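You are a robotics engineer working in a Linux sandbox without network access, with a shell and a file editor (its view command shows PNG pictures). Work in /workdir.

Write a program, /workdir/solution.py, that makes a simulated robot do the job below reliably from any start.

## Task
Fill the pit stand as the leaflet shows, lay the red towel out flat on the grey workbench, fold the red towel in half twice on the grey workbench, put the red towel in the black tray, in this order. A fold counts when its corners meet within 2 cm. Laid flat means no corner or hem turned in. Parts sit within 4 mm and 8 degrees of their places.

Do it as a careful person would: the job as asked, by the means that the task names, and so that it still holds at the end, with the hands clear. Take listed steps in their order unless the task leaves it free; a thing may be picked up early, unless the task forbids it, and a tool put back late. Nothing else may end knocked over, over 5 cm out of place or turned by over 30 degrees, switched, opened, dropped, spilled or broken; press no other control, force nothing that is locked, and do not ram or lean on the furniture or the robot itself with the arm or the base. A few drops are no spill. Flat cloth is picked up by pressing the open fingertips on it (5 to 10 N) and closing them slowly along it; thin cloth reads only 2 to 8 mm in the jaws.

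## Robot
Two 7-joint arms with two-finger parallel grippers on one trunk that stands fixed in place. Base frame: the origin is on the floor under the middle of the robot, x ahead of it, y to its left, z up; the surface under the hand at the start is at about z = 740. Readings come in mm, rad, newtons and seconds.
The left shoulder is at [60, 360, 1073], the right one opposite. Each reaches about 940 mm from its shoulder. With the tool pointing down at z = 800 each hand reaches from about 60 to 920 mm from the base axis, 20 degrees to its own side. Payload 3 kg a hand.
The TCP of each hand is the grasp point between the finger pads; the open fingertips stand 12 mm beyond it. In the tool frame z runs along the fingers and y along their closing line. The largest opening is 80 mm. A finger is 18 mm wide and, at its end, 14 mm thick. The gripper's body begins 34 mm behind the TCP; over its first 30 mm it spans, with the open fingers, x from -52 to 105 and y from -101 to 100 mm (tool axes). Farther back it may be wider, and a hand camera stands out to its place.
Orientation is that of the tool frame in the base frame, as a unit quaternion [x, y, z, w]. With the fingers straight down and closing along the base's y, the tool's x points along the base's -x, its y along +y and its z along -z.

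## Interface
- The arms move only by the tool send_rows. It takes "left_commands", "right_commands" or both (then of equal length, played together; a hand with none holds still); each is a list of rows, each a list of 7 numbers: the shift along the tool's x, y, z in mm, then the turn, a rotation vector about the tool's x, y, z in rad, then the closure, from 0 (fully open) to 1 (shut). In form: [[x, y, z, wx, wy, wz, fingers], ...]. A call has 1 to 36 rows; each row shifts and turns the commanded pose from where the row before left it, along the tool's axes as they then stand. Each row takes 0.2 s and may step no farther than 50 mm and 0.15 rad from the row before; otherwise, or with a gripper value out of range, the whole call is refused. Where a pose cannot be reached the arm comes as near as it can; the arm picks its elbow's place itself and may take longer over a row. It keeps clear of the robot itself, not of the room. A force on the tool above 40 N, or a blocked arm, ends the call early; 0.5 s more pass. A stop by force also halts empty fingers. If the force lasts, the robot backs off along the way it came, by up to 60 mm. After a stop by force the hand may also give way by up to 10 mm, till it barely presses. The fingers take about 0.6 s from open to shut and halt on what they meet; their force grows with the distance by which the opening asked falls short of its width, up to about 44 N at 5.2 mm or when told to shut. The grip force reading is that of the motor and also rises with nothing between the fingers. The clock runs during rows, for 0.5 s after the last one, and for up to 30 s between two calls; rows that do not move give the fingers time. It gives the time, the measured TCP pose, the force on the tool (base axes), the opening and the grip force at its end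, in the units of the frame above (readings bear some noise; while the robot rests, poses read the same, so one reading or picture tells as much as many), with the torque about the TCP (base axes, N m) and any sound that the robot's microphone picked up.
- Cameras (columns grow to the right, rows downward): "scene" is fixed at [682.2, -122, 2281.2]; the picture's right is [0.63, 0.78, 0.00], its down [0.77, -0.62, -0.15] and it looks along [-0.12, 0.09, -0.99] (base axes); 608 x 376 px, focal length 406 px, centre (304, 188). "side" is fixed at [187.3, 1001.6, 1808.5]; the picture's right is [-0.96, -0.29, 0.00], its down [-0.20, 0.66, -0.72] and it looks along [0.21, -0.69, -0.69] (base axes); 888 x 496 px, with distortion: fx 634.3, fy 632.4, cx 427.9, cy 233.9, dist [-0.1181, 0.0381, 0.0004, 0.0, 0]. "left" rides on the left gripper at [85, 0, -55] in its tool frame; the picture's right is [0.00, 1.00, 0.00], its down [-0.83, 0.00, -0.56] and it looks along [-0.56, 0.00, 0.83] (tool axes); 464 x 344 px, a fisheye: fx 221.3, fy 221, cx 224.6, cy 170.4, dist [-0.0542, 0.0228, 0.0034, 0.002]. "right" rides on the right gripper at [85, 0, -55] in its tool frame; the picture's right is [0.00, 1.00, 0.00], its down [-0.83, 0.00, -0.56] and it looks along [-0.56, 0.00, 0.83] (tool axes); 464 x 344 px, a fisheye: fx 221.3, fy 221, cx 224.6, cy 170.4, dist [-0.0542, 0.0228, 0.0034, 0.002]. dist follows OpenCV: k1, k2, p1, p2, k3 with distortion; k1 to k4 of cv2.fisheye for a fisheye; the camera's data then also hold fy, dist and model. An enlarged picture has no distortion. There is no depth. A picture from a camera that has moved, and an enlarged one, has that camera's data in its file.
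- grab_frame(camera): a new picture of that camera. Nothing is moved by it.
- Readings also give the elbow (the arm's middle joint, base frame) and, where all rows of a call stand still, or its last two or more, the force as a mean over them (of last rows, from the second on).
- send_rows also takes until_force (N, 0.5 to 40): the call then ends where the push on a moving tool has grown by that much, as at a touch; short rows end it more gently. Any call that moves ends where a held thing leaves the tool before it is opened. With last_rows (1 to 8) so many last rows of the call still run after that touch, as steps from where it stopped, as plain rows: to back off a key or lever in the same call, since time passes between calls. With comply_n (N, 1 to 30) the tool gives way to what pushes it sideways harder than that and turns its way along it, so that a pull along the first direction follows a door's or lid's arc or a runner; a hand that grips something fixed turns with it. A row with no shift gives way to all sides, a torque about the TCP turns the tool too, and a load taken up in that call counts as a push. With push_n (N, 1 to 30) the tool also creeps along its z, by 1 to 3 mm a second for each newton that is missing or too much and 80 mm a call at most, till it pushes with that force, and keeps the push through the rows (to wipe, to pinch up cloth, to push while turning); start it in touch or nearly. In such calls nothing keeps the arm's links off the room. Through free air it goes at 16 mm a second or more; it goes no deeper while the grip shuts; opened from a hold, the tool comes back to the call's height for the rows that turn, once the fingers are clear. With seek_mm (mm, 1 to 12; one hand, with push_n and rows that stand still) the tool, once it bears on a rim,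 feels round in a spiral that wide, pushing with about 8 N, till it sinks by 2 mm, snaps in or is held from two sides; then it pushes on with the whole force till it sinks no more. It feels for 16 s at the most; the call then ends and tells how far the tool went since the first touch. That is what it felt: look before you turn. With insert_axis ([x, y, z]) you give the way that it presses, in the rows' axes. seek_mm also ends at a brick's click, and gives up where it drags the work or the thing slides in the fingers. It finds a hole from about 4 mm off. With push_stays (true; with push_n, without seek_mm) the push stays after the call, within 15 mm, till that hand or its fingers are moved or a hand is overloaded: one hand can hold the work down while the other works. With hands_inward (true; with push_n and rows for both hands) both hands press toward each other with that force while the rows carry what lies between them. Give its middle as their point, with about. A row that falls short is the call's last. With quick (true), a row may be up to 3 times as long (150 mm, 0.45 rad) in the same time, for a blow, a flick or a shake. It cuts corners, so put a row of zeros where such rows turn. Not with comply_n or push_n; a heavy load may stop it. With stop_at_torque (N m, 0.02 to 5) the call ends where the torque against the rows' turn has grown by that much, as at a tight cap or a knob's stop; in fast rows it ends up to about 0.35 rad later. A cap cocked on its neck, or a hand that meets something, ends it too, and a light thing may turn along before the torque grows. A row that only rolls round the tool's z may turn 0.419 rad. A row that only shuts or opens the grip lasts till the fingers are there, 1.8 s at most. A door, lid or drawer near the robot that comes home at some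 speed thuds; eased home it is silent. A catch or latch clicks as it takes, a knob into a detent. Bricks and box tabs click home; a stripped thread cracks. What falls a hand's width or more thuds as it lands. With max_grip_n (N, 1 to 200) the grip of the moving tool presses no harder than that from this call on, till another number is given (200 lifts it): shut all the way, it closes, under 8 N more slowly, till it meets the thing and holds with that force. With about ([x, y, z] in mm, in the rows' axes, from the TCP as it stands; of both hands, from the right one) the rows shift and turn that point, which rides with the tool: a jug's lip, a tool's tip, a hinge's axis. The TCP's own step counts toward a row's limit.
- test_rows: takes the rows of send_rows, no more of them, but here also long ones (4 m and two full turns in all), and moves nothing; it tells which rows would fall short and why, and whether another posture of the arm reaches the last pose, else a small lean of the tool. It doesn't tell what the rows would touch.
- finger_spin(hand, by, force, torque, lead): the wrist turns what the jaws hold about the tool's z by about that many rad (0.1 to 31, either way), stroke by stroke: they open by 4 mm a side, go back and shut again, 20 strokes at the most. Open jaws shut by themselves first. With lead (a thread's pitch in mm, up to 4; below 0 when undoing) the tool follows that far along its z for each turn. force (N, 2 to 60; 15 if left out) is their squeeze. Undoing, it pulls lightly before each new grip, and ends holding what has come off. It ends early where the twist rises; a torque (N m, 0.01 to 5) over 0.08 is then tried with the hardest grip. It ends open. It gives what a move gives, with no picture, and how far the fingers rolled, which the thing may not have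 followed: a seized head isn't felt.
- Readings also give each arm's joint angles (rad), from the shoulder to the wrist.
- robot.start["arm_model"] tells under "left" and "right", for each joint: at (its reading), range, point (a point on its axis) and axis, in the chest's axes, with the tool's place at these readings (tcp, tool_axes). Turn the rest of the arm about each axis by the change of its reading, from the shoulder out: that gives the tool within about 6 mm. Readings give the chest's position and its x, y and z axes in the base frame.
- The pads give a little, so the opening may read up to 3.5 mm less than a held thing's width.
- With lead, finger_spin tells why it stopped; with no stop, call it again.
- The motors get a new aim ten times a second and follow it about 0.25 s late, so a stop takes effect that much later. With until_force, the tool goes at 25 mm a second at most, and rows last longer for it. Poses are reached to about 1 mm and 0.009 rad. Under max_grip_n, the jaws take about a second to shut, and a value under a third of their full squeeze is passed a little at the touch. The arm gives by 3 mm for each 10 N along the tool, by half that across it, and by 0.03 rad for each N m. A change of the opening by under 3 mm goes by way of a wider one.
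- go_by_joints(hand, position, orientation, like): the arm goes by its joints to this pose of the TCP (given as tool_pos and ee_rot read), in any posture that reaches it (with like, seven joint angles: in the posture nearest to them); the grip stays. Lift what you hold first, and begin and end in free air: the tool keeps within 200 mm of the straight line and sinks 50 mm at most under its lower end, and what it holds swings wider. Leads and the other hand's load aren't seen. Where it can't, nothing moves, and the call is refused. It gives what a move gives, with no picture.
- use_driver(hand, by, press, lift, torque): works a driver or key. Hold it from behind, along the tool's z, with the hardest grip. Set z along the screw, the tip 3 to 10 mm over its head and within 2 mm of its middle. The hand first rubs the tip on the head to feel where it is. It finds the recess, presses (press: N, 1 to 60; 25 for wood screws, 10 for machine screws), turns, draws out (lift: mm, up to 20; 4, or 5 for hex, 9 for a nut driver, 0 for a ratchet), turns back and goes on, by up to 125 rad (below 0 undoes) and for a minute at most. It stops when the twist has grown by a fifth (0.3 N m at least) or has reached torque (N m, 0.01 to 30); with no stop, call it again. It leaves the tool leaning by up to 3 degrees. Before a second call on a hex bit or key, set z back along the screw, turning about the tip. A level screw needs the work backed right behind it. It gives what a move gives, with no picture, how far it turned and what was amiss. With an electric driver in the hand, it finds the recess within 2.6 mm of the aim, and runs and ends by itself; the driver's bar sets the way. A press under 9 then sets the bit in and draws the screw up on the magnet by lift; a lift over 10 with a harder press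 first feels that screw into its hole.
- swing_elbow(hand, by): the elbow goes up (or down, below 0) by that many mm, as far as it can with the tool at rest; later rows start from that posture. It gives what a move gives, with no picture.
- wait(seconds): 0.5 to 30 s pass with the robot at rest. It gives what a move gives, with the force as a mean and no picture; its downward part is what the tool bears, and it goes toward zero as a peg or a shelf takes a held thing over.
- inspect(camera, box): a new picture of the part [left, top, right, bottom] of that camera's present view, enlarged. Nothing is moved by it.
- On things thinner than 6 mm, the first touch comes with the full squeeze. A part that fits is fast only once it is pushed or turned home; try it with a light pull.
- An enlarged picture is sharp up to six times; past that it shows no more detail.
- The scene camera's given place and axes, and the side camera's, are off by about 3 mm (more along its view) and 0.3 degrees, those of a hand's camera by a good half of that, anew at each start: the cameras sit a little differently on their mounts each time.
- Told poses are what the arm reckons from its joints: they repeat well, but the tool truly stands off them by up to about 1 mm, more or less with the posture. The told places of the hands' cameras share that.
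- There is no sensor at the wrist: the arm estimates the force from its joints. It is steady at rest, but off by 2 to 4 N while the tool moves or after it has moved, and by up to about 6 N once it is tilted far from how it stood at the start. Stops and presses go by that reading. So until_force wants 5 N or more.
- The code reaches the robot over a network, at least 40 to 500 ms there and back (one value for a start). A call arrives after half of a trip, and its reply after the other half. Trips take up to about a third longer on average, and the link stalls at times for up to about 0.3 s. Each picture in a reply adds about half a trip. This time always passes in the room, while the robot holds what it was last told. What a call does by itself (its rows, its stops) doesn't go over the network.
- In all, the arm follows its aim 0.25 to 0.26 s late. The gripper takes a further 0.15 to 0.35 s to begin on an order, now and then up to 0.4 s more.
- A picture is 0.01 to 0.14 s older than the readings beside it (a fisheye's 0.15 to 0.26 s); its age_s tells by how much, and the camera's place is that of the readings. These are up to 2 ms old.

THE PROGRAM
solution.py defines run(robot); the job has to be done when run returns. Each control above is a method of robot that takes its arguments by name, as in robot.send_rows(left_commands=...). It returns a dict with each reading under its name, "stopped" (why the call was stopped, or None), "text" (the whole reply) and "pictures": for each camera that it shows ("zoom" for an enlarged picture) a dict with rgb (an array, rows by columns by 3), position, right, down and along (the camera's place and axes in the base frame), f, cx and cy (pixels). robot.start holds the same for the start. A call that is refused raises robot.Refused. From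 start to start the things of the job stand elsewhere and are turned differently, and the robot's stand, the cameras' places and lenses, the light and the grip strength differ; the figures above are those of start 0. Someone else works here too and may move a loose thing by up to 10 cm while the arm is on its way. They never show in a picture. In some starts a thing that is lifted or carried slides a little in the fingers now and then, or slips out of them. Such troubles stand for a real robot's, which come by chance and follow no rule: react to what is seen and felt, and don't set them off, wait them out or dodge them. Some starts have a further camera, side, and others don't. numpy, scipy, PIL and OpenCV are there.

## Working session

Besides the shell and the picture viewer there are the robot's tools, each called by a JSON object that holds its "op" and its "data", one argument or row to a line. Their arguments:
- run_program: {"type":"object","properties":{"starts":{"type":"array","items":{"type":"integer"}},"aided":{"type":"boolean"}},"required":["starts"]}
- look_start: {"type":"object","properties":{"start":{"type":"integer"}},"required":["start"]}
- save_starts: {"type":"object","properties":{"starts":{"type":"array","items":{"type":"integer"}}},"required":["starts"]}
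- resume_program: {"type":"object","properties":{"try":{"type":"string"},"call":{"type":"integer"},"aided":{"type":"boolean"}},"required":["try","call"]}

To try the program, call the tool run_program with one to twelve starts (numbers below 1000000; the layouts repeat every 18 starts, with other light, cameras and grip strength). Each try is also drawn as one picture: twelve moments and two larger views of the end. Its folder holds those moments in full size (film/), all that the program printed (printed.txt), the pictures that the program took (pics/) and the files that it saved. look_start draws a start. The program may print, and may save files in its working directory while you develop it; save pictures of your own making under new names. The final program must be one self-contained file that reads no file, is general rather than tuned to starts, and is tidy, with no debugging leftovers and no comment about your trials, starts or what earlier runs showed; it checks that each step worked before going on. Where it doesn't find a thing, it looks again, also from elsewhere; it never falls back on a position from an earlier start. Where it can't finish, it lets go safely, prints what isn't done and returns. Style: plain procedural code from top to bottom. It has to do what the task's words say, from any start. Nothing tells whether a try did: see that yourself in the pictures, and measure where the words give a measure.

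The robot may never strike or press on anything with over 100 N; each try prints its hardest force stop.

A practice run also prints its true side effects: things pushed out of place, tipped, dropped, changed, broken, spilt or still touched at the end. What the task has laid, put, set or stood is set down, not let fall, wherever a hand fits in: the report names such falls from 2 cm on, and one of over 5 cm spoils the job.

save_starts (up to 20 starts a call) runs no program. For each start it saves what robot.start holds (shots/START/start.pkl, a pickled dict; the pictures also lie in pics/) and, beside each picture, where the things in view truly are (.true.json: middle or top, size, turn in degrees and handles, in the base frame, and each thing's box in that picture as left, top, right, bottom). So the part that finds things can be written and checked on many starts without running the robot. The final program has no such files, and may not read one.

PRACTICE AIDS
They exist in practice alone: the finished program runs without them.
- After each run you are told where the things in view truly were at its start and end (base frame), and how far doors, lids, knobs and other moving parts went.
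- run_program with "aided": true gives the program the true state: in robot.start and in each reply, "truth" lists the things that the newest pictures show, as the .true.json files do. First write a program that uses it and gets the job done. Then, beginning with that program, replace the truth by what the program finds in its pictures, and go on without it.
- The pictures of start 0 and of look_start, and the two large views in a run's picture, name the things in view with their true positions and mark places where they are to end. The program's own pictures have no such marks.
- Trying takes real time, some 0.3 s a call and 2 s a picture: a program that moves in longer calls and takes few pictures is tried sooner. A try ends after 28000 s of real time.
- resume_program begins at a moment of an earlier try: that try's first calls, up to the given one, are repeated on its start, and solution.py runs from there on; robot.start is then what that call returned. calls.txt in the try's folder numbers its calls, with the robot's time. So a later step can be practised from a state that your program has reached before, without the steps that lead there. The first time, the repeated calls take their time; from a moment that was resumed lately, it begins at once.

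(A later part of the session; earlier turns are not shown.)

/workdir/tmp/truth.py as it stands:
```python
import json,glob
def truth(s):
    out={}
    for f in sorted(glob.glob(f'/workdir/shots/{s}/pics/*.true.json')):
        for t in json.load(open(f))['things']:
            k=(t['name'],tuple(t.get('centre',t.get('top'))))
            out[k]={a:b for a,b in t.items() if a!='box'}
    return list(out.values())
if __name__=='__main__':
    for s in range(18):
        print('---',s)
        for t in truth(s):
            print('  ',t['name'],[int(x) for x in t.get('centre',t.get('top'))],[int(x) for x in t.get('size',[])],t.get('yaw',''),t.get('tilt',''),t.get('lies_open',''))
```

```bash
cd /workdir && cat src/d_scene.py src/dev.py src/x1.py
```

```text
# ---------------------------------------------------------------- what is where

# The parts in the order of the leaflet's steps, each with its hole as the leaflet shows it from above.
LEAFLET = [('red', 'tube', -77.7, 26.6), ('yellow', 'tube', -35.8, 26.6), ('green', 'tube', 6.1, 26.6),
           ('black', 'battery', 46, 26.6), ('black', 'battery', 83.9, 26.6),
           ('purple', 'driver', -85.8, -27.1), ('orange', 'driver', -42.9, -27.1), ('teal', 'driver', 0, -27.1),
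           ('pink', 'driver', 42.9, -27.1), ('silver', 'driver', 85.8, -27.1)]
HOLE_DEPTH = 17.0
BENCH_SIZE = np.array([820.0, 1230.0])
WHOLE_BENCH = (220, -720), (1120, 740)
LARGE_THINGS = {'stand': 'blue', 'board': 'wood', 'tray': 'black', 'leaflet': 'blue'}
# The boxes that the arms keep clear of. Those of the bench are the walls beside and behind it.
BULK = {'tube': [(np.eye(4), (25, 25, 53), 12.5), (np.eye(4), (15, 15, 67), 7.5), (np.eye(4), (5, 5, 78), 2.5)],
        'battery': [(np.eye(4), (18, 33, 58))], 'driver': [(np.eye(4), (19, 19, 92), 9.5)],
        'stand': [(np.eye(4), (210, 104, STAND_HEIGHT))], 'board': [(shift(0, 0, -40), (240, 180, 1))],
        'tray': [(np.eye(4), (220, 210, 30))],
        'leaflet': [(turn([1, 0, 0], LEAFLET_SLOPE - 90) @ shift(0, 45, 0), (445, 110, 320)),
                    (shift(0, 110, 0), (440, 200, 20))],
        'bench': [(shift(0, -720, -700), (3000, 220, 3000)), (shift(515, 0, -700), (220, 3000, 3000))]}
ON_BACK, ON_SIDE = turn([1, 0, 0], 90), turn([0, 1, 0], 90)
RESTS = {'tube': [(np.eye(4), [0]), (raised(ON_BACK, 12.5), range(0, 360, 10))],
         'battery': [(np.eye(4), range(0, 180, 10)), (raised(ON_BACK, 16.5), range(0, 360, 10)),
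                     (raised(ON_SIDE, 9), range(0, 360, 10))],
         'driver': [(raised(ON_BACK, 8.25), range(0, 360, 6))],
         'stand': [(np.eye(4), range(0, 360, 4))], 'board': [(np.eye(4), range(0, 180, 4))],
         'tray': [(np.eye(4), range(0, 180, 4))], 'leaflet': [(np.eye(4), range(-150, -28, 4))],
         'bench': [(np.eye(4), np.arange(-6, 6, 0.25))]}
SURE_SCORE = {'tube': 0.57, 'battery': 0.62, 'driver': 0.64}
ON_THE_LEVEL = np.array([10, 10, 0, 0, 0, .3])


def list_parts():
    S['poses'], S['held'], S['seen by'] = {}, {}, {}
    S['parts'] = [{'name': f'{colour} {kind} for hole {number}', 'colour': colour, 'kind': kind, 'seated': False,
                   'not at': [], 'hole': shift(x, y, STAND_HEIGHT)}
                  for number, (colour, kind, x, y) in enumerate(LEAFLET, 1)]


def seat_of(part, stand=None):
    """The pose of the part when it sits in its hole."""
    return raised((S['poses']['stand'] if stand is None else stand) @ part['hole'], -HOLE_DEPTH)


def stand_shape():
    return SHAPES['stand'] + [('mark', carry(p['hole'], RIMS[p['kind']])) for p in S['parts'] if not p['seated']]


def centre_of(part):
    return carry(S['poses'][part['name']], middle_of(SHAPES[part['kind']]))


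def solid_of(kind, pose):
    return carry(pose, np.vstack([corners for _, corners in SHAPES[kind]]))


def apart(kind, a, b):
    """How far any point of the thing moves from one pose to the other."""
    return length(solid_of(kind, a) - solid_of(kind, b)).max()


def note(name, kind, pose):
    """Keeps where a thing is, also as an obstacle."""
    S['poses'][name] = pose
    S['obstacles'][name] = [block(pose @ foot, *form) for foot, *form in BULK[kind]]
    for part in S['parts']:
        if kind == 'stand' and part['seated']:
            note(part['name'], part['kind'], seat_of(part))


def note_heap(name, view, pixels, height):
    """Keeps a heap of cloth as an obstacle, made of the largest circles that fit into its patch of a chart."""
    mask = np.zeros(view['rgb'].shape[:2], np.uint8)
    mask[tuple(pixels.T[::-1])] = 1
    depth = ndimage.distance_transform_edt(ndimage.binary_fill_holes(ndimage.binary_closing(mask, iterations=8)))
    S['obstacles'][name] = []
    while depth.max() > 8 and len(S['obstacles'][name]) < 12:
        _, radius, _, pixel = cv2.minMaxLoc(depth)
        size = 2 * radius, 2 * radius, min(height, radius + 12)
        S['obstacles'][name].append(block(shift(on_level(view, pixel, BENCH_Z)), size, radius))
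        cv2.circle(depth, pixel, int(radius * 0.9), 0, -1)


def forget(name):
    S['poses'].pop(name, None)
    S['obstacles'].pop(name, None)


def level_distance(name, places):
    """How far the places are from the ground that a thing stands on."""
    heights = {pose[2, 3] for pose, _, _ in S['obstacles'][name]}
    return np.min([distance_to(name, places * (1, 1, 0) + z * UP) for z in heights], 0)


def bench_margin(places):
    """How far inside the bench's edge the places are."""
    return (BENCH_SIZE / 2 - np.abs(carry(inverse(S['poses']['bench']), places)[..., :2])).min(-1)


def free_room(places, ignore=()):
    """How far the places on the bench are from its edge and from all that is on it."""
    return np.min([bench_margin(places)] + [level_distance(n, places) for n in S['obstacles'] if n not in ignore], 0)


def floor_at(place):
    """The height of what a loose part rests on at this place."""
    for name, height in (('stand', STAND_HEIGHT), ('board', BOARD_HEIGHT), ('tray', 4.0)):
        if name in S['obstacles'] and level_distance(name, place) < 5:
            return BENCH_Z + height
    return BENCH_Z


def middle_place(view):
    return on_level(view, np.array(view['rgb'].shape[1::-1]) / 2, BENCH_Z + 20)


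def blank(view, points):
    """Rules out what lies within the points' outline in a view with feature maps."""
    if carry(inverse(view['pose']), points)[:, 2].min() > 20:
        hull = cv2.convexHull(np.round(project(view, points)).astype(np.int32))
        cv2.fillConvexPoly(view['maps'], hull, (0, 0, 0, 0))


def likely_places(view, blur, height, count, background=1.0):
    """The places where a patch, some four times the blur across, stands out most by the colour sought."""
    own = view['maps'][..., 0].copy()
    relief = cv2.GaussianBlur(own, (0, 0), blur) - background * cv2.GaussianBlur(own, (0, 0), 2.5 * blur)
    peaks = np.argwhere((relief == ndimage.maximum_filter(relief, 6 * blur)) & (relief > 0.04))
    peaks = peaks[np.argsort(-relief[tuple(peaks.T)])[:count]]
    return list(on_level(view, peaks[:, ::-1], BENCH_Z + height))


def find_bench(view):
    maps = features(view, 'pale', middle_place(view), 3.0)
    score, pose = search(maps, SHAPES['bench'], RESTS['bench'], middle_place(view), 160)
    return pose if score > 0.15 else None


def find_large(view, kind):
    """The pose of the stand, the board, the tray or the leaflet in the view, or None."""
    shape = stand_shape() if kind == 'stand' else SHAPES[kind]
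    maps = features(view, LARGE_THINGS[kind], middle_place(view), 3.0)
    if kind == 'leaflet' and 'stand' in S['poses']:
        blank(maps, solid_of('stand', S['poses']['stand']))
    found = [search(maps, shape, RESTS[kind], place, 200 if kind == 'leaflet' else 90)
             for place in likely_places(maps, 12, middle_of(shape)[2], 2, 0.5)]
    score, pose = max(found, key=lambda entry: entry[0], default=(0, None))
    return refine(view, shape, pose, ON_THE_LEVEL, 4.0)[0] if score > 0.48 else None


def find_part(view, part, near=None, reach=25.0, lenience=0.0):
    """The pose of a loose part near a place, or anywhere on a chart; None if it is not seen."""
    shape, maps = SHAPES[part['kind']], features(view, part['colour'], middle_place(view), 1.1)
    before_leaflet = -6 if part['kind'] == 'driver' else 45
    blank(maps, solid_of('leaflet', S['poses']['leaflet'] @ shift(on_leaflet((0, before_leaflet))[0])))
    for twin in S['parts']:
        if twin is not part and twin['colour'] == part['colour'] and twin['name'] in S['poses']:
            blank(maps, solid_of(twin['kind'], S['poses'][twin['name']]))
    places = [(near, reach)]
    if near is None:
        pixels = np.dstack(np.meshgrid(*map(np.arange, maps['maps'].shape[1::-1])))
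        maps['maps'] *= (bench_margin(on_level(maps, pixels, BENCH_Z + 30)) > -25)[..., None]
        for pose in part['not at']:
            blank(maps, solid_of(part['kind'], pose))
        places = [(place, reach) for place in likely_places(maps, 7, 25, 8)]
        if part['colour'] == 'silver':
            places = [(middle_place(view), 600), (place_of(S['poses'].get('board', S['poses']['bench'])), 130)]
    found = [search(maps, shape, RESTS[part['kind']], *place, floor_at) for place in places]
    score, pose = max(found, key=lambda entry: entry[0], default=(0, None))
    S['score'] = score
    if score < SURE_SCORE[part['kind']] - lenience:
        return None
    return refine(view, shape, pose, ON_THE_LEVEL)[0]


def charts(zoom=3.0, area=WHOLE_BENCH):
    """Charts of the bench, one after the other: from the fixed cameras, then from the hands held over it."""
    for camera in S['fixed']:
        yield chart(camera, *area, zoom)
    for hand, aside in (('left', -180), ('left', 40), ('right', 150)):
        try:
            park(OTHER[hand])
            rise(hand)
            lookout = pointing_down(shoulder(hand) + (440, aside, 70), 0, -30)
            go_to_one_of(hand, [{'poses': [lookout @ turn(UP, spin)], 'cost': abs(spin) / 30} for spin in (-60, -30, 30, 60)])
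        except Trouble:
            continue
        yield chart(hand, *area, 2.0)


def survey():
    """Finds all that is not known: the large things and the loose parts."""
    for hand in HANDS:
        calibrate(hand)
        park(hand, off_the_bench=True)
        calibrate(hand)
    for view in charts():
        for kind in ['bench', *LARGE_THINGS]:
            if kind not in S['poses']:
                pose = find_bench(view) if kind == 'bench' else find_large(view, kind)
                if pose is not None:
                    note(kind, kind, pose)
                    S['seen by'][kind] = view['camera']
        heaps = patches(coloured(balanced(view), 'orange') > 0.3)
        if 'shirt' not in S['obstacles'] and heaps and len(heaps[0]) > 6000:
            note_heap('shirt', view, heaps[0], 70)
            S['seen by']['shirt'] = view['camera']
        heaps = patches(coloured(balanced(view), 'red') > 0.3)
        if 'towel' not in S['obstacles'] and heaps and len(heaps[0]) > 6000:
            note_heap('towel', view, heaps[0], 60)
            S['seen by']['towel'] = view['camera']
        if 'bench' not in S['poses'] or 'leaflet' not in S['poses']:
            continue
        for part in S['parts']:
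            pose = None if part['name'] in S['poses'] else find_part(view, part)
            if pose is not None:
                note(part['name'], part['kind'], pose)
                S['seen by'][part['name']] = view['camera']
        if all(name in S['poses'] for name in [*LARGE_THINGS, *(p['name'] for p in S['parts'])]):
            return


def calibrate(hand):
    """Finds how far the hand's camera sits off its told place, by where it sees the open fingers' pads."""
    if S['drift'][hand].any() or width_of(hand) < FULL_OPENING - 1:
        return
    tool = pose_of(hand)
    view = look(hand, carry(tool, box_corners((0, 0, 4), (24, 118, 30))))
    starts = [shift(deeper * unit(place_of(tool - view['pose']))) @ tool for deeper in range(-12, 13, 3)]
    fits = [refine(view, SHAPES['pads'], start, np.array([8, 8, 8, 0, 0, 0]), 1.5)
            for start in best_matches(view, SHAPES['pads'], 'black', starts, 0.6)]
    pose, share = max(fits, key=lambda fit: fit[1])
    log('calibrate', hand, share, place_of(pose - tool) @ view['pose'][:3, :3])
    if share > 0.6:
        S['drift'][hand] = place_of(tool - pose) @ view['pose'][:3, :3]


def correct_drift(camera, drift):
    """Shifts a fixed camera, and all that it has found, by what it was seen to be off."""
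    if camera in HANDS or length(drift) > 25:
        return
    S['drift'][camera] = S['drift'][camera] + drift @ S['cameras'][camera]['pose'][:3, :3]
    for name in S['obstacles']:
        if S['seen by'].get(name) == camera:
            S['obstacles'][name] = [(shift(drift) @ pose, *form) for pose, *form in S['obstacles'][name]]
            if name in S['poses']:
                S['poses'][name] = shift(drift) @ S['poses'][name]


import pickle, time
np.set_printoptions(precision=1, suppress=True, linewidth=200)
def log(*a):
    with open('log.txt','a') as f: print('%6.1f #%d'%(S['now'].get('time_s',0),S.get('ncall',0)),*a,file=f)
_call=call
def call(control,**a):
    S['ncall']=S.get('ncall',0)+1
    r=_call(control,**a)
    for l in r['text'].split('\n'):
        if not l.startswith(('left_','right_','time_s','chest','left joints','right joints','stops so')) and len(l)>6 and 'of its own' not in l: log('  >>',control,l[:260])
    if r.get('truth'): S['lasttruth']=r['truth']
    for t in r.get('truth') or []:
        S.setdefault('truth',{})[t['name']]=t
    return r
def keep(v):
    S['nview']=n=S.get('nview',0)+1; v['n']=n
    pickle.dump(dict(v,truth=S.get('lasttruth'),now={k:x for k,x in S['now'].items() if k not in('pictures','text','arm_model','truth')}),open('v%03d.pkl'%n,'wb')); log('view',n,v['camera'])
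    return v
_look=look; _chart=chart
def look(*a,**k): return keep(_look(*a,**k))
def chart(*a,**k): return keep(_chart(*a,**k))
import traceback
def _wrap(name,after):
    f=globals()[name]
    def g(*a,**k):
        r=f(*a,**k); after(r,*a,**k); return r
    globals()[name]=g
_wrap('find_part',lambda r,v,p,*a,**k: log('find',p['name'],v['camera'],'%.2f'%S['score'],None if r is None else (carry(r,middle_of(SHAPES[p['kind']])),r[:3,2])))
_pick=pick
def pick(*a): log('plan',S['plan']); return _pick(*a)
_wrap('look_at_held',lambda r,h: log('held',h,S['score'],'w %.1f'%width_of(h),place_of(S['held'][h][1]),S['held'][h][1][:3,2]*57.3,err(S['held'][h][0],r,pose_of(h))))
def err(part,pose,tool):
    c=carry(pose,middle_of(SHAPES[part['kind']])); ts=[t for t in S.get('lasttruth') or [] if part['kind'] in t['name']]
    if not ts: return ''
    t=min(ts,key=lambda t:length(t['centre']-c)); tilt=np.degrees(np.arccos(np.clip(pose[2,2],-1,1)))
    return 'err %.1f %.1f %.1f / %.0f'%(*((c-t['centre'])@tool[:3,:3]),min(tilt-t['tilt'],tilt-180+t['tilt'],key=abs))
def run(robot):
    prepare(robot); read_cameras(); list_parts()
    pickle.dump(robot.start,open('start.pkl','wb'))
    try:
        survey(); fill_stand()
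    except Exception as e: log(traceback.format_exc()); print(repr(e))
```

```bash
cd /workdir && cat src/e_stand.py
```

```text
# ---------------------------------------------------------------- holding parts

# How far above its foot a part is gripped: from its top end, and from its side.
END_GRIP = {'tube': 47.0, 'battery': 45.0, 'driver': 80.0}
SIDE_GRIP = {'tube': 14.0, 'battery': 13.0, 'driver': 47.0}
# The turn about its axis after which a part looks the same.
SAME_AFTER = {'tube': 15, 'battery': 180, 'driver': 60}
# How freely a part shifts along and turns about the axes of the tool that holds it.
IN_THE_FINGERS = {'tube': np.array([6, 6, 6, .01, .2, .002]), 'battery': np.array([6, 6, 6, .01, .2, .05]),
                  'driver': np.array([6, 6, 6, .03, .2, .01])}
LIFT = 125.0
PLAY = 13.0


def thickness(part, held):
    """How wide the part is between the fingers, given its pose in the tool frame."""
    return float(np.ptp(solid_of(part['kind'], held)[:, 1]))


def fingers_of(hand):
    finger = np.array([(x * wide, y, z) for x in (-1, 1) for z, wide, thick in ((12, 9.5, 14), (-34, 11, 26))
                       for y in (width_of(hand) / 2, width_of(hand) / 2 + thick)])
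    return [carry(pose_of(hand), finger * (1, side, 1)) for side in (-1, 1)]


def hold(hand, part, pose):
    """Keeps that the hand holds the part, which is now in this pose."""
    held = inverse(pose_of(hand)) @ pose
    S['held'][hand] = part, held
    set_load(hand, carry(held, [(0, 0, 10), 2 * middle_of(SHAPES[part['kind']]) - 10 * UP]))
    forget(part['name'])


def check_hold(hand):
    part, held = S['held'][hand]
    if not thickness(part, held) - 9 < width_of(hand) < thickness(part, held) + 5:
        raise Trouble(f'the {part["name"]} is not in the {hand} hand')


def let_go(hand, by=PLAY):
    move({hand: [width_of(hand) + by]}, may_stop=True)
    S['held'].pop(hand, None)
    set_load(hand)


def find_in_hand(hand, view):
    """The pose of the held part, which may have slid or swung in the fingers, as the hand's camera sees it."""
    part, held = S['held'][hand]
    shape, tool = SHAPES[part['kind']], pose_of(hand)
    slips = [tool @ turn([0, 1, 0], swing) @ held @ shift(0, 0, slid) for swing in range(-32, 33, 8) for slid in (-16, -8, 0, 8)]
    starts = [(tool @ held, 0.8), (tool @ held, 2.5)] + [(p, 1.2) for p in best_matches(view, shape, part['colour'], slips, 0.7)]
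    fits = [refine(view, shape, start, IN_THE_FINGERS[part['kind']], spread, tool, fingers_of(hand)) for start, spread in starts]
    pose, share = max(fits, key=lambda fit: fit[1] - 0.005 * apart(part['kind'], fit[0], tool @ held))
    S['score'] = [round(f[1], 2) for f in fits]
    if share < 0.45:
        raise Trouble(f'the {part["name"]} is not seen in the {hand} hand')
    hold(hand, part, pose)
    return pose


def look_at_held(hand):
    check_hold(hand)
    part, held = S['held'][hand]
    solid = solid_of(part['kind'], pose_of(hand) @ held)
    return find_in_hand(hand, look(hand, np.vstack([solid + 15 * axis for axis in np.vstack([np.eye(3), -np.eye(3)])])))


def lower_to_touch(hand, pose, force=6.0):
    """Goes slowly to the pose; tells whether the hand met something on the way."""
    return bool(move({hand: [pose]}, pace=4.0, may_stop=True, until_force=force))


# ---------------------------------------------------------------- picking up and putting down

def end_grips(part):
    """The ways to hold a part from its top end, each with the least cost of seating it so."""
    kind = part['kind']
    spins = {'tube': range(0, 360, 15), 'battery': range(0, 360, 90), 'driver': range(0, 360, 60)}[kind]
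    grips = [{'grip': pointing_down([0, 0, END_GRIP[kind]], spin, lean), 'spin': spin, 'lean': lean, 'cost': 0}
             for spin in spins for lean in (0, -12, 12, -24, -34)]
    costs = {}
    for hand in HANDS:
        for seating in ways_with(hand, part, grips, seat_of(part), 7.0, alone=False):
            costs.setdefault((hand, seating['spin'] % SAME_AFTER[kind], seating['lean']), seating['cost'])
    return {hand: [dict(g, cost=costs[key] + abs(g['lean']) / 8) for g in grips
                   for key in [(hand, g['spin'] % SAME_AFTER[kind], g['lean'])] if key in costs] for hand in HANDS}


def side_grips(part, pose):
    """The ways to take a lying part from above, with the camera on the side of its top or of its foot."""
    place = carry(pose, [0, 0, SIDE_GRIP[part['kind']]])
    floor = solid_of(part['kind'], pose)[:, 2].min()
    return [{'grip': inverse(pose) @ pointing_down(at_height(place, max(place[2], floor + 12.3 + min(abs(lean), 25) / 10)),
                                                   heading(pose[:3, 2]) + end, lean), 'spin': end, 'lean': lean, 'cost': abs(lean) / 5}
            for end in (0, 180) for lean in (22, 12, 0, -12, -25, -40)]


def go_together(a, b):
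    """Tells whether two hands can hold one part with these grips."""
    return ball_gap(carry(a, HAND_BALLS[:, :3]), HAND_BALLS[:, 3],
                    carry(b, HAND_BALLS[:, :3]), HAND_BALLS[:, 3]) > HAND_TO_HAND_GAP + 4


def ways_with(hand, part, grips, pose, play=PLAY, ignore=(), alone=True):
    """The ways to come down on the part in this pose with one of the grips, the best first."""
    ways = []
    widths = [round(thickness(part, inverse(g['grip'])) / 2) * 2 for g in grips]
    for width in set(widths):
        options = [dict(g, poses=[raised(pose @ g['grip'], LIFT), pose @ g['grip']])
                   for g, w in zip(grips, widths) if w == width]
        ways += ways_to_do(hand, options, width + play, (part['name'], *ignore), alone)
    return sorted(ways, key=lambda w: w['cost'])


def ways_to_pick(hand, part, pose, grips):
    """Prefers grips that keep off the shirt and let the camera see the part."""
    options = []
    for grip in grips:
        tool = pose @ grip['grip']
        sight = np.linspace(centre_of(part), place_of(raised(tool, LIFT) @ S['mount'][hand]), 20)[1:]
        clear = min(distance_to(name, sight).min() for name in S['obstacles'] if name != part['name'])
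        options.append(dict(grip, cost=grip['cost'] + np.clip(20 - clear, 0, 30) / 6))
    return (ways_with(hand, part, options, pose, alone=False)
            or [dict(w, cost=w['cost'] + 8, snug=True)
                for w in ways_with(hand, part, options, pose, 6.0, ['shirt', 'towel'], alone=False)])


def alike(kind, pose):
    """The poses in which a resting part looks as it does in this one."""
    middle = shift(carry(pose, middle_of(SHAPES[kind])))
    step = 180 if kind == 'battery' else 3 if pose[2, 2] > 0.9 else 360
    return [middle @ turn(UP, spin) @ inverse(middle) @ pose for spin in range(0, 360, step)]


def neighbours(part, within):
    loose = [p for p in S['parts'] if p is not part and p['name'] in S['poses'] and not p['seated']]
    return [p for p in loose if length(centre_of(p) - centre_of(part)) < within]


def look_at_part(hand, part):
    """Finds the part and its neighbours anew from close by; tells how far it is from where it was thought to be."""
    before, centre = S['poses'][part['name']], centre_of(part)
    view = look(hand, box_corners(centre, (150, 150, 70)))
    for other in neighbours(part, 70):
        pose = find_part(view, other, centre_of(other), 12)
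        if pose is not None:
            note(other['name'], other['kind'], pose)
    pose = find_part(view, part, centre, lenience=0.1)
    if pose is None:
        pose = find_part(chart(hand, (centre[:2] - 220).astype(int), (centre[:2] + 220).astype(int), 1.6), part)
    if pose is None:
        forget(part['name'])
        part['not at'] = [before]
        raise Trouble(f'the {part["name"]} is no longer where it was')
    pose = min(alike(part['kind'], pose), key=lambda p: angle_between(p, before))
    note(part['name'], part['kind'], pose)
    return apart(part['kind'], pose, before)


def pick(hand, part, way_in):
    """Takes the part up; False, with nothing touched, if it lies otherwise than was planned for."""
    park(OTHER[hand])
    rise(hand)
    travel(hand, way_in['joints'][0])
    if look_at_part(hand, part) > 9:
        return False
    pose = S['poses'][part['name']]
    tool, width = pose @ way_in['grip'], thickness(part, inverse(way_in['grip']))
    S['opening'][hand] = width + (7.0 if way_in.get('snug') else PLAY)
    move({hand: [raised(tool, LIFT - 20), raised_to(tool, solid_of(part['kind'], pose)[:, 2].max() + 24)]}, pace=20.0)
    lower_to_touch(hand, tool, 8.0)
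    if pose_of(hand)[2, 3] > tool[2, 3] + 4:
        raise Trouble(f'the hand met something on its way down to the {part["name"]}')
    move({hand: [0.0]})
    hold(hand, part, pose)
    check_hold(hand)
    move({hand: [raised(tool, 15), raised(tool, LIFT)]}, pace=25.0)
    look_at_held(hand)
    return True


def shared_place():
    """The place on the bench that is most free and well within the reach of both hands."""
    places = np.array([(x, y, BENCH_Z) for x in range(380, 621, 15) for y in range(-150, 181, 15)])
    far = np.max([length((places - shoulder(hand))[:, :2]) for hand in HANDS], 0)
    return places[np.argmax(np.minimum(free_room(places), 110) - 0.25 * np.abs(far - 580))]


def spare_place(away_from):
    """A free place, within the left hand's reach, where a part is in nobody's way."""
    places = np.array([(x, y, BENCH_Z) for x in range(330, 720, 15) for y in range(-150, 620, 15)])
    apart = np.minimum(length((places - away_from)[:, :2]), length(places - shared_place()))
    reach = length((places - shoulder('left'))[:, :2])
    return places[np.argmax(3 * np.minimum(free_room(places), 70) + np.minimum(apart, 220) - 0.2 * np.abs(reach - 500))]


def put_down(hand, place):
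    """Sets the held part down: upright if it is held so, else with its foot toward the right arm."""
    park(OTHER[hand])
    rise(hand)
    part, held = S['held'][hand]
    axis = held[:3, 2]
    endwise = abs(axis[2]) > 0.7
    square = -45 if endwise and part['kind'] == 'driver' else wrap(np.degrees(np.arctan2(-axis[0], -axis[2])), 90)
    options = []
    for camera, lean in itertools.product(range(0, 360, 20), (square, -40, -20, 0)):
        tool = pointing_down(place, camera, lean)
        solid = solid_of(part['kind'], tool @ held)
        tool = shift(place - at_height((solid.min(0) + solid.max(0)) / 2, solid[:, 2].min())) @ tool
        askew = wrap(heading((tool @ held)[:3, 2]) - heading(place - shoulder('right')))
        options.append({'poses': [raised(tool, LIFT), tool], 'cost': abs(lean - square) + (not endwise) * abs(askew) / 60})
    tool = go_to_one_of(hand, options, width_of(hand) + PLAY)['poses'][-1]
    check_hold(hand)
    move({hand: [raised(tool, 25)]}, pace=25.0)
    lower_to_touch(hand, raised(tool, -4))
    pose = pose_of(hand) @ held
    let_go(hand)
    move({hand: [raised(tool, LIFT)]}, pace=25.0)
    rest = max((rest for rest, _ in RESTS[part['kind']]), key=lambda rest: abs(rest[2, :3] @ pose[2, :3]))
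    along = 0 if rest[2, 2] > 0.9 else 2
    note(part['name'], part['kind'], shift(at_height(place_of(pose), BENCH_Z))
         @ turn(UP, heading(pose[:3, along]) - heading(rest[:3, along])) @ rest)


def hand_over(giver, grips):
    """Passes the part, held by its side, to the other hand, which takes it by its top end with one of the grips."""
    taker = OTHER[giver]
    part, held = S['held'][giver]
    place, plans = at_height(shared_place(), BENCH_Z + 165), []
    outward = -np.sign(held[0, 2])
    grips = [g for g in grips if go_together(inverse(held), g['grip'])] or grips
    for bearing, lean in itertools.product((0, -20, 20), (45, 58)):
        tool = pointing_down(place, outward * SIDE[giver] * 90 + bearing, outward * lean)
        takes = [dict(g, poses=[tool @ held @ shift(0, 0, 55) @ g['grip']] + 2 * [tool @ held @ g['grip']])
                 for g in grips]
        gives = [{'poses': [tool, tool, tool @ shift(0, 0, -70)], 'cost': 0}]
        plans.append(best_pair({giver: gives, taker: takes}, 45.0))
    if not any(plans):
        raise Trouble(f'there is no way to pass the {part["name"]} from hand to hand')
    plan = min(filter(None, plans), key=lambda p: p['cost'])
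    travel(giver, plan[giver]['joints'][0])
    travel(taker, plan[taker]['joints'][0])
    tool, pose = pose_of(giver), look_at_held(giver)
    view = look(taker, carry(pose, box_corners(middle_of(SHAPES[part['kind']]), (70, 70, 120))))
    starts = [pose @ shift(0, 0, slid) for slid in (0, -4, 4, -8, 8)]
    fits = [refine(view, SHAPES[part['kind']], start, IN_THE_FINGERS[part['kind']], 1.2, tool, fingers_of(giver))
            for start in [pose] + best_matches(view, SHAPES[part['kind']], part['colour'], starts, 0.7)]
    log('taker', [round(f[1], 2) for f in fits], err(part, pose, tool), [err(part, f[0], tool) for f in fits])
    pose, _ = max(fits + [(pose, 0.5)], key=lambda fit: fit[1] - 0.005 * apart(part['kind'], fit[0], pose))
    take = pose @ plan[taker]['grip']
    if length(place_of(take - tool)) < 25 or angle_between(take, pose_of(taker)) > 14:
        raise Trouble(f'the {part["name"]} has slid too far in the fingers')
    S['opening'][taker] = thickness(part, inverse(plan[taker]['grip'])) + PLAY + 3
    move({taker: [pose @ shift(0, 0, 50) @ plan[taker]['grip'], S['opening'][taker]]})
    lower_to_touch(taker, take, 8.0)
    if length(place_of(pose_of(taker) - take)) > 4:
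        raise Trouble('the hands met')
    move({taker: [0.0]})
    hold(taker, part, pose)
    check_hold(taker)
    let_go(giver, PLAY + 5)
    move({giver: [tool @ shift(0, 0, -70)]}, pace=25.0)
    check_hold(taker)


def make_room_for(part):
    """Moves the part to where both hands get at it, or else moves the loose part that stands nearest to it."""
    others = neighbours(part, 130)
    others.sort(key=lambda p: length(centre_of(p) - centre_of(part)) - 5 * centre_of(p)[2])
    for moved in [part] + others[:2]:
        pose, kind = S['poses'][moved['name']], moved['kind']
        grips = side_grips(moved, pose) if pose[2, 2] < 0.9 else [
            {'grip': pointing_down([0, 0, END_GRIP[kind]], spin, lean), 'cost': abs(lean) / 8}
            for spin in range(0, 360, 30 if kind == 'tube' else 90) for lean in (0, -15, 15, -30, -42)]
        plans = [(w['cost'], hand, w) for hand in HANDS for w in ways_to_pick(hand, moved, pose, grips)[:1]]
        if plans:
            _, hand, way_in = min(plans, key=lambda plan: plan[0])
            S['plan'] = [(round(c, 1), a, None, moved['name'], w.get('lean'), w.get('snug')) for c, a, w in plans]
            if pick(hand, moved, way_in):
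                put_down(hand, shared_place() if moved is part else spare_place(centre_of(part)))
            return
    raise Trouble(f'no hand can get at the {part["name"]}')


def take_by_its_top(part):
    """Gets the part into a hand so that it can be seated; tells which hand, or None after a step toward that."""
    pose, grips = S['poses'][part['name']], end_grips(part)
    plans = []
    for hand, dislike in (('left', 0), ('right', 3)):
        if pose[2, 2] > 0.9:
            plans += [(w['cost'] + dislike, hand, w, hand, pose) for w in ways_to_pick(hand, part, pose, grips[hand])[:1]]
            continue
        for lying in alike(part['kind'], pose):
            gives = [(give, [g['cost'] for g in grips[hand] if go_together(give['grip'], g['grip'])])
                     for give in side_grips(part, lying)]
            gives = [dict(give, cost=give['cost'] + min(takes) + dislike) for give, takes in gives if takes]
            plans += [(w['cost'], OTHER[hand], w, hand, lying) for w in ways_to_pick(OTHER[hand], part, lying, gives)[:1]]
    if not plans:
        make_room_for(part)
        return None
    _, picker, way_in, seater, pose = min(plans, key=lambda plan: plan[0])
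    S['plan'] = [(round(c, 1), a, b, w.get('spin'), w.get('lean'), w.get('snug')) for c, a, w, b, _ in plans]
    note(part['name'], part['kind'], pose)
    if not pick(picker, part, way_in):
        return None
    if seater != picker:
        hand_over(picker, grips[seater])
    return seater


# ---------------------------------------------------------------- seating parts

def held_screens(hand):
    if hand not in S['held']:
        return fingers_of(hand)
    part, held = S['held'][hand]
    return fingers_of(hand) + [carry(pose_of(hand) @ held, corners) for _, corners in SHAPES[part['kind']]]


def fit_stand(hand, view, pose, slack, spread):
    moved = pose @ inverse(S['poses']['stand'])
    seated = [solid_of(p['kind'], moved @ seat_of(p)) for p in S['parts'] if p['seated']]
    return refine(view, stand_shape(), pose, slack, spread, screens=held_screens(hand) + seated)


def look_at_stand(hand):
    """Finds the stand anew from the hand; tells how far it is from where it was thought to be."""
    before = S['poses']['stand']
    view = look(hand, box_corners(place_of(before), (240, 240, 20)))
    pose = find_large(view, 'stand')
    if pose is None:
        view = chart(hand, (before[:2, 3] - 250).astype(int), (before[:2, 3] + 250).astype(int), 1.2)
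        pose = find_large(view, 'stand')
    if pose is None:
        raise Trouble('the stand is not seen')
    pose = min(pose, pose @ turn(UP, 180), key=lambda p: angle_between(p, before))
    pose, _ = fit_stand(hand, view, pose, ON_THE_LEVEL, 3.0)
    note('stand', 'stand', pose)
    return apart('stand', pose, before)


def line_up(hand, gap):
    """Brings the foot of the held part over its hole, by pictures that show both; gives the tool's seated pose."""
    part, stand = S['held'][hand][0], S['poses']['stand']
    for attempt in range(6):
        check_hold(hand)
        tool, rim = pose_of(hand), raised(seat_of(part), HOLE_DEPTH)
        view = look(hand, np.vstack([solid_of(part['kind'], tool @ S['held'][hand][1]), carry(rim, ring(52, 0))]))
        pose = find_in_hand(hand, view)
        stand, share = fit_stand(hand, view, stand, np.array([6, 6, 6, 0, 0, .05]), 2.5)
        if share < 0.45:
            raise Trouble('the stand is not seen under the part')
        seat = seat_of(part, stand)
        spin = heading(pose[:3, 0]) - heading(seat[:3, 0])
        seat = seat @ turn(UP, spin - (0 if part['kind'] == 'tube' else wrap(spin, SAME_AFTER[part['kind']])))
        over = raised(seat, HOLE_DEPTH + gap)
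        off = place_of(over - pose)
        log('line_up', off.round(2).tolist(), 'ang %.1f' % angle_between(over, pose), 'share %.2f' % share, S['score'], 'stand', place_of(stand), 'held', place_of(S['held'][hand][1]), S['held'][hand][1][:3,2]*57.3, err(part, pose, tool))
        if length(off[:2]) < 0.8 + 0.2 * attempt and abs(off[2]) < 6 and angle_between(over, pose) < 1 + 0.3 * attempt:
            return shift(off * (1, 1, 0)) @ raised(tool, seat[2, 3] - pose[2, 3])
        tool = over @ inverse(pose) @ tool
        move({hand: [raised(tool, 8), tool]}, pace=10.0)
    raise Trouble(f'the {part["name"]} does not stay over its hole')


def insert(hand):
    """Sets the held part down in its hole and lets go of it."""
    park(OTHER[hand])
    part = S['held'][hand][0]
    for _ in range(4):
        held = S['held'][hand][1]
        grips = [{'grip': turn(UP, spin) @ inverse(held), 'cost': 0} for spin in range(0, 360, SAME_AFTER[part['kind']])]
        ways = ways_with(hand, part, grips, seat_of(part), 3.0)
        if not ways:
            raise Trouble(f'the {part["name"]} cannot be seated as it is held')
        travel(hand, ways[0]['joints'][0])
        look_at_held(hand)
        if look_at_stand(hand) < 12 and angle_between(held, S['held'][hand][1]) < 6:
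            break
    else:
        raise Trouble('the stand does not keep still')
    seated = seat_of(part) @ ways[0]['grip'] @ held @ inverse(S['held'][hand][1])
    move({hand: [raised(seated, LIFT - 15), raised(seated, HOLE_DEPTH + 8)]}, pace=20.0)
    for attempt in range(4):
        seated = line_up(hand, 4.0)
        move({hand: [raised(seated, HOLE_DEPTH + 2), raised(seated, -4)]}, pace=3.0, may_stop=True, until_force=6.0)
        log('inserted', pose_of(hand)[2, 3] - seated[2, 3], force_on(hand), width_of(hand))
        if pose_of(hand)[2, 3] > seated[2, 3] + 4:
            move({hand: 4 * [0.0]}, may_stop=True, push_n=8.0, seek_mm=3.0, insert_axis=(-pose_of(hand)[2, :3]).tolist())
        if pose_of(hand)[2, 3] < seated[2, 3] + 4:
            break
        move({hand: [raised_to(pose_of(hand), seated[2, 3] + HOLE_DEPTH + 6)]}, pace=8.0)
    else:
        raise Trouble(f'the {part["name"]} does not go into its hole')
    let_go(hand, 8.0)
    part['seated'] = True
    note(part['name'], part['kind'], seat_of(part))
    move({hand: [raised(pose_of(hand), 30), raised(pose_of(hand), LIFT)]}, pace=20.0)
    if not sits_in_hole(hand, part):
        log('NOT SEATED')


def sits_in_hole(hand, part):
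    """Looks whether the part stands upright and home in its hole."""
    seat = seat_of(part)
    view = look(hand, np.vstack([solid_of(part['kind'], raised(seat, 10)), carry(seat, ring(60, HOLE_DEPTH))]))
    shown = [(paint, np.maximum(corners, (-99, -99, HOLE_DEPTH))) for paint, corners in SHAPES[part['kind']]]
    score, _ = slide_to_match(features(view, part['colour'], place_of(seat), 1.1), shown, seat, 5)
    log('sits %.2f' % score)
    return score > 0.4


def free_hands():
    """Draws both hands back and sets down what they still hold."""
    for hand in HANDS:
        if hand in S['held'] and width_of(hand) < 6:
            let_go(hand, 30.0)
    if length(place_of(pose_of('left') - pose_of('right'))) < 120:
        empty = 'left' if 'right' in S['held'] else 'right'
        let_go(empty)
        move({empty: [pose_of(empty) @ shift(0, 0, -70)]}, may_stop=True)
    for hand in HANDS:
        rise(hand)
    for hand in list(S['held']):
        put_down(hand, shared_place())


def seat_part(part):
    """Tries, a few times, to get the part into its hole."""
    troubles = 0
    for _ in range(14):
        try:
            log('PART', part['name'])
            if troubles:
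                free_hands()
            if part['name'] not in S['poses']:
                survey()
                part['not at'] = []
            if part['name'] not in S['poses']:
                raise Trouble(f'the {part["name"]} is not seen')
            hand = take_by_its_top(part)
            if hand:
                insert(hand)
                return
        except Trouble as trouble:
            log('TROUBLE', trouble)
            troubles += 1
            if troubles > 5:
                raise
    raise Trouble(f'the {part["name"]} could not be taken')


def fill_stand():
    park('right')
    over = at_height(place_of(S['poses']['stand']), HOVER_Z - 20)
    go_to_one_of('left', [{'poses': [pointing_down(over, camera, lean)], 'cost': abs(lean) / 10}
                          for camera in range(0, 360, 45) for lean in (0, -15, -30)])
    before, camera = place_of(S['poses']['stand']), S['seen by'].pop('stand')
    calibrate('left')
    look_at_stand('left')
    correct_drift(camera, place_of(S['poses']['stand']) - before)
    for part in S['parts']:
        seat_part(part)
```

```bash
cd /workdir && ls -t tmp/*.py | head -8; cat tmp/lib.py tmp/ed.py; cat $(ls -t tmp/q*.py | head -1); cat tmp/sum.py
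```

```text
tmp/q9.py
tmp/lib.py
tmp/sum.py
tmp/ed.py
tmp/f2.py
tmp/q4.py
tmp/q8.py
tmp/q7.py
import pickle,time,json,sys,glob,os
sys.path.insert(0,'/workdir/tmp')
from truth import truth
def load(*parts):
    for p in parts: exec(compile(open(f'/workdir/src/{p}.py').read(),p,'exec'),globals())
load('a_core','b_cam')
np.set_printoptions(precision=2,suppress=True,linewidth=200)
def V(run,n): return pickle.load(open(f'/workdir/runs/{run}/v{n:03d}.pkl','rb'))
def rect(v,pose,xr,yr,res):
    xs=np.arange(xr[0],xr[1],res)+res/2; ys=np.arange(yr[1],yr[0],-res)-res/2
    g=np.stack(list(np.meshgrid(xs,ys))+[np.zeros((len(ys),len(xs)))],-1)
    return sample(v['rgb'],project(v,carry(pose,g)))[:,:,::-1].copy()
def grid(im,xr,yr,res,step=10):
    for x in range(int(np.ceil(xr[0]/step))*step,int(xr[1])+1,step):
        c=int((x-xr[0])/res); cv2.line(im,(c,0),(c,6),(0,255,255),1); cv2.putText(im,str(x),(c-8,18),0,.33,(0,255,255),1)
        for y in range(int(np.ceil(yr[0]/step))*step,int(yr[1])+1,step): cv2.circle(im,(c,int((yr[1]-y)/res)),1,(0,255,255),-1)
    for y in range(int(np.ceil(yr[0]/step))*step,int(yr[1])+1,step):
        r=int((yr[1]-y)/res); cv2.putText(im,str(y),(0,r+4),0,.33,(0,255,255),1)
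    return im
def show(ims,cols=3,name='a'):
    h=max(i.shape[0] for i in ims); w=max(i.shape[1] for i in ims); R=np.zeros((h*((len(ims)+cols-1)//cols),w*min(cols,len(ims)),3),np.uint8)
    for k,i in enumerate(ims):
        if i.ndim==2: i=np.dstack([i]*3)
        R[k//cols*h:k//cols*h+i.shape[0],k%cols*w:k%cols*w+i.shape[1]]=i
    cv2.imwrite(f'/workdir/tmp/{name}.png',R)
load('c_fit')
RUNS=['014_start18']+[os.path.basename(r) for r in sorted(glob.glob('/workdir/runs/015*'))]
class Rb: Refused=KeyError
def begin(run):
    r=Rb(); r.start=pickle.load(open(f'/workdir/runs/{run}/start.pkl','rb')); prepare(r); read_cameras(); return truth(int(run.split('start')[1])%18)
def draw(im,v,shape,pose,col=(0,255,255),k=1):
    for u in project(v,outline(v,shape,pose)[0]): cv2.circle(im,tuple((((u+.5)*k-.5)*16).astype(int)),6,col,-1,cv2.LINE_AA,4)
    return im
def bgr(v,k=1): return cv2.resize(v['rgb'][:,:,::-1],None,fx=k,fy=k,interpolation=cv2.INTER_AREA if k<1 else cv2.INTER_CUBIC)
os.system('rm -f /workdir/tmp/a.png')
load('d_scene')

def whole(r):
    a,b=V(r,1),V(r,9); v=dict(a); v['rgb']=np.hstack([a['rgb'][:,:720],b['rgb'][50:,250:]]); return v

def true_scene(s):
    r=Rb(); r.start=pickle.load(open(f'/workdir/shots/{s}/start.pkl','rb')); prepare(r); read_cameras(); T=truth(s); list_parts()
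    b=np.array([t for t in T if t['name']=='grey workbench'][0]['top'])
    note('bench','bench',shift(b)); note('board','board',shift(b+[-140,250,0])@turn(UP,90))
    lf=[t for t in T if 'leaflet' in t['name']] or [{'centre':b+[160,160,0],'yaw':-90}]
    note('leaflet','leaflet',shift(at_height(lf[0]['centre'],740))@turn(UP,lf[0]['yaw'])@shift(0,-96.5,0))
    t=[t for t in T if t['name']=='pit stand'][0]; note('stand','stand',shift(at_height(t['centre'],740))@turn(UP,t['yaw']))
    t=[t for t in T if t['name']=='towel tray'][0]; note('tray','tray',shift(at_height(t['top'],740))@turn(UP,t['yaw']))
    left=list(T)
    for p in S['parts']:
        t=[t for t in left if p['kind'] in t['name'] and (p['colour'] in t['name'] or p['kind']=='battery')][0]; left.remove(t)
        R=turn(UP,t['yaw'])
        if t['tilt']>45: R=R@(turn([1,0,0],-90) if t['centre'][2]>750 else turn([0,1,0],90))
        note(p['name'],p['kind'],shift(t['centre'])@R@shift(-middle_of(SHAPES[p['kind']])))
    return T
def put_arm(hand,q):
    P=tool_poses(hand,np.array([q]))[0]; S['now'].update({hand+'_joint angles':list(q),hand+'_tool_pos':P[:3,3],hand+'_ee_rot':Rotation.from_matrix(P[:3,:3]).as_quat()})
def fake_park(hand):
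    place = shoulder(hand) + {'left': (130, 330, -60), 'right': (330, 20, -40)}[hand]
    put_arm(hand,ways_to_do(hand,[{'poses':[pointing_down(place,heading(place-shoulder(hand))+180)],'cost':0}],80)[0]['joints'][0])
load('e_stand'); log=lambda *a:None
def cal_from_start():
    global look
    old=look; look=lambda h,p: dict(present_view(h),camera=h)
    for h in HANDS: calibrate(h)
    look=old
def VC(run,n):
    v=V(run,n); S['now'].update(v['now']); return dict(v,pose=camera_pose(v)@shift(S['drift'][v['camera']])) if 'along' in v else v
def fake_look(h,pts):
    w=present_view(h); eye=place_of(w['pose']); v=dict(camera=h,pose=frame(eye,w['pose'][:3,1],np.mean(pts,0)-eye),f=300.,cx=232.,cy=232.)
    v['rgb']=sample(w['rgb'],project(w,eye+100*rays(v,np.dstack(np.meshgrid(np.arange(464),np.arange(464)))))); return v
def cal_from_start():
    global look
    old=look; look=fake_look
    for h in HANDS: calibrate(h)
    look=old
def VV(run,n):
    v=V(run,n); S['now'].update(v['now']); return v
def true_stand(v):
    t=[t for t in v['truth'] if t['name']=='pit stand'][0]; return shift(at_height(t['centre'],740))@turn(UP,t['yaw'])
def edit(path):
    global s,p
    if 'p' in globals(): open(p,'w').write(s)
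    p=path and '/workdir/src/'+path+'.py'
    if p: s=open(p).read()
def rep(a,b,n=1):
    global s
    assert s.count(a)>=1,a
    s=s.replace(a,b) if n==0 else s.replace(a,b,n)
def between(a,b,new):
    global s
    i=s.index(a); j=s.index(b,i) if b else len(s); s=s[:i]+new+s[j:]
exec(open('/workdir/tmp/lib.py').read())
last={}
for n in range(1,95):
    try: v=V('018_start51',n)
    except: break
    for t in v['truth']:
        if t['name'] in('pit stand','pit kit board','silver nut driver','teal nut driver') and last.get(t['name'])!=t['centre']: last[t['name']]=t['centre']; print(n,v['now']['time_s'],t['name'],t['centre'],t['yaw'])
    if n in (71,72): print(v['now']['right_tool_pos'],v['now']['right_ft_force'],v['now']['right_width'])
    if n>76: break
begin('018_start45')
import sys,re,glob,numpy as np
np.set_printoptions(precision=1,suppress=True,linewidth=200)
for run in sorted(glob.glob('/workdir/runs/'+sys.argv[1]+'*')):
    o=[];last='';E={};sits=[]
    for l in open(run+'/log.txt'):
        w=l.split()
        if len(w)<3 or not w[1].startswith('#'): continue
        if w[2]=='PART' and w[-1]!=last: last=w[-1]; o.append('|'+last+'@'+w[0].split('.')[0])
        if w[2]=='inserted': o.append('%.0f'%float(w[3]))
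        if 'since the first touch' in l: o.append('sk'+l.split('touch: ')[1].strip().replace(' ',''))
        if w[2] in('TROUBLE','NOT') or 'heard' in l: o.append('<%s %s>'%(w[0].split('.')[0],re.sub(r'the \w+ \w+ for hole \d+','it',' '.join(w[3:]))))
        if w[2]=='sits': sits.append(float(w[3]))
        if w[2]=='line_up' and 'err' in l: E.setdefault('lu',[]).append([float(x) for x in l.split('err')[-1].replace('/','').split()])
    print(run.split('/')[-1],' '.join(o),'sits',sits and min(sits),{k:np.abs(v).max(0) for k,v in E.items()})
```

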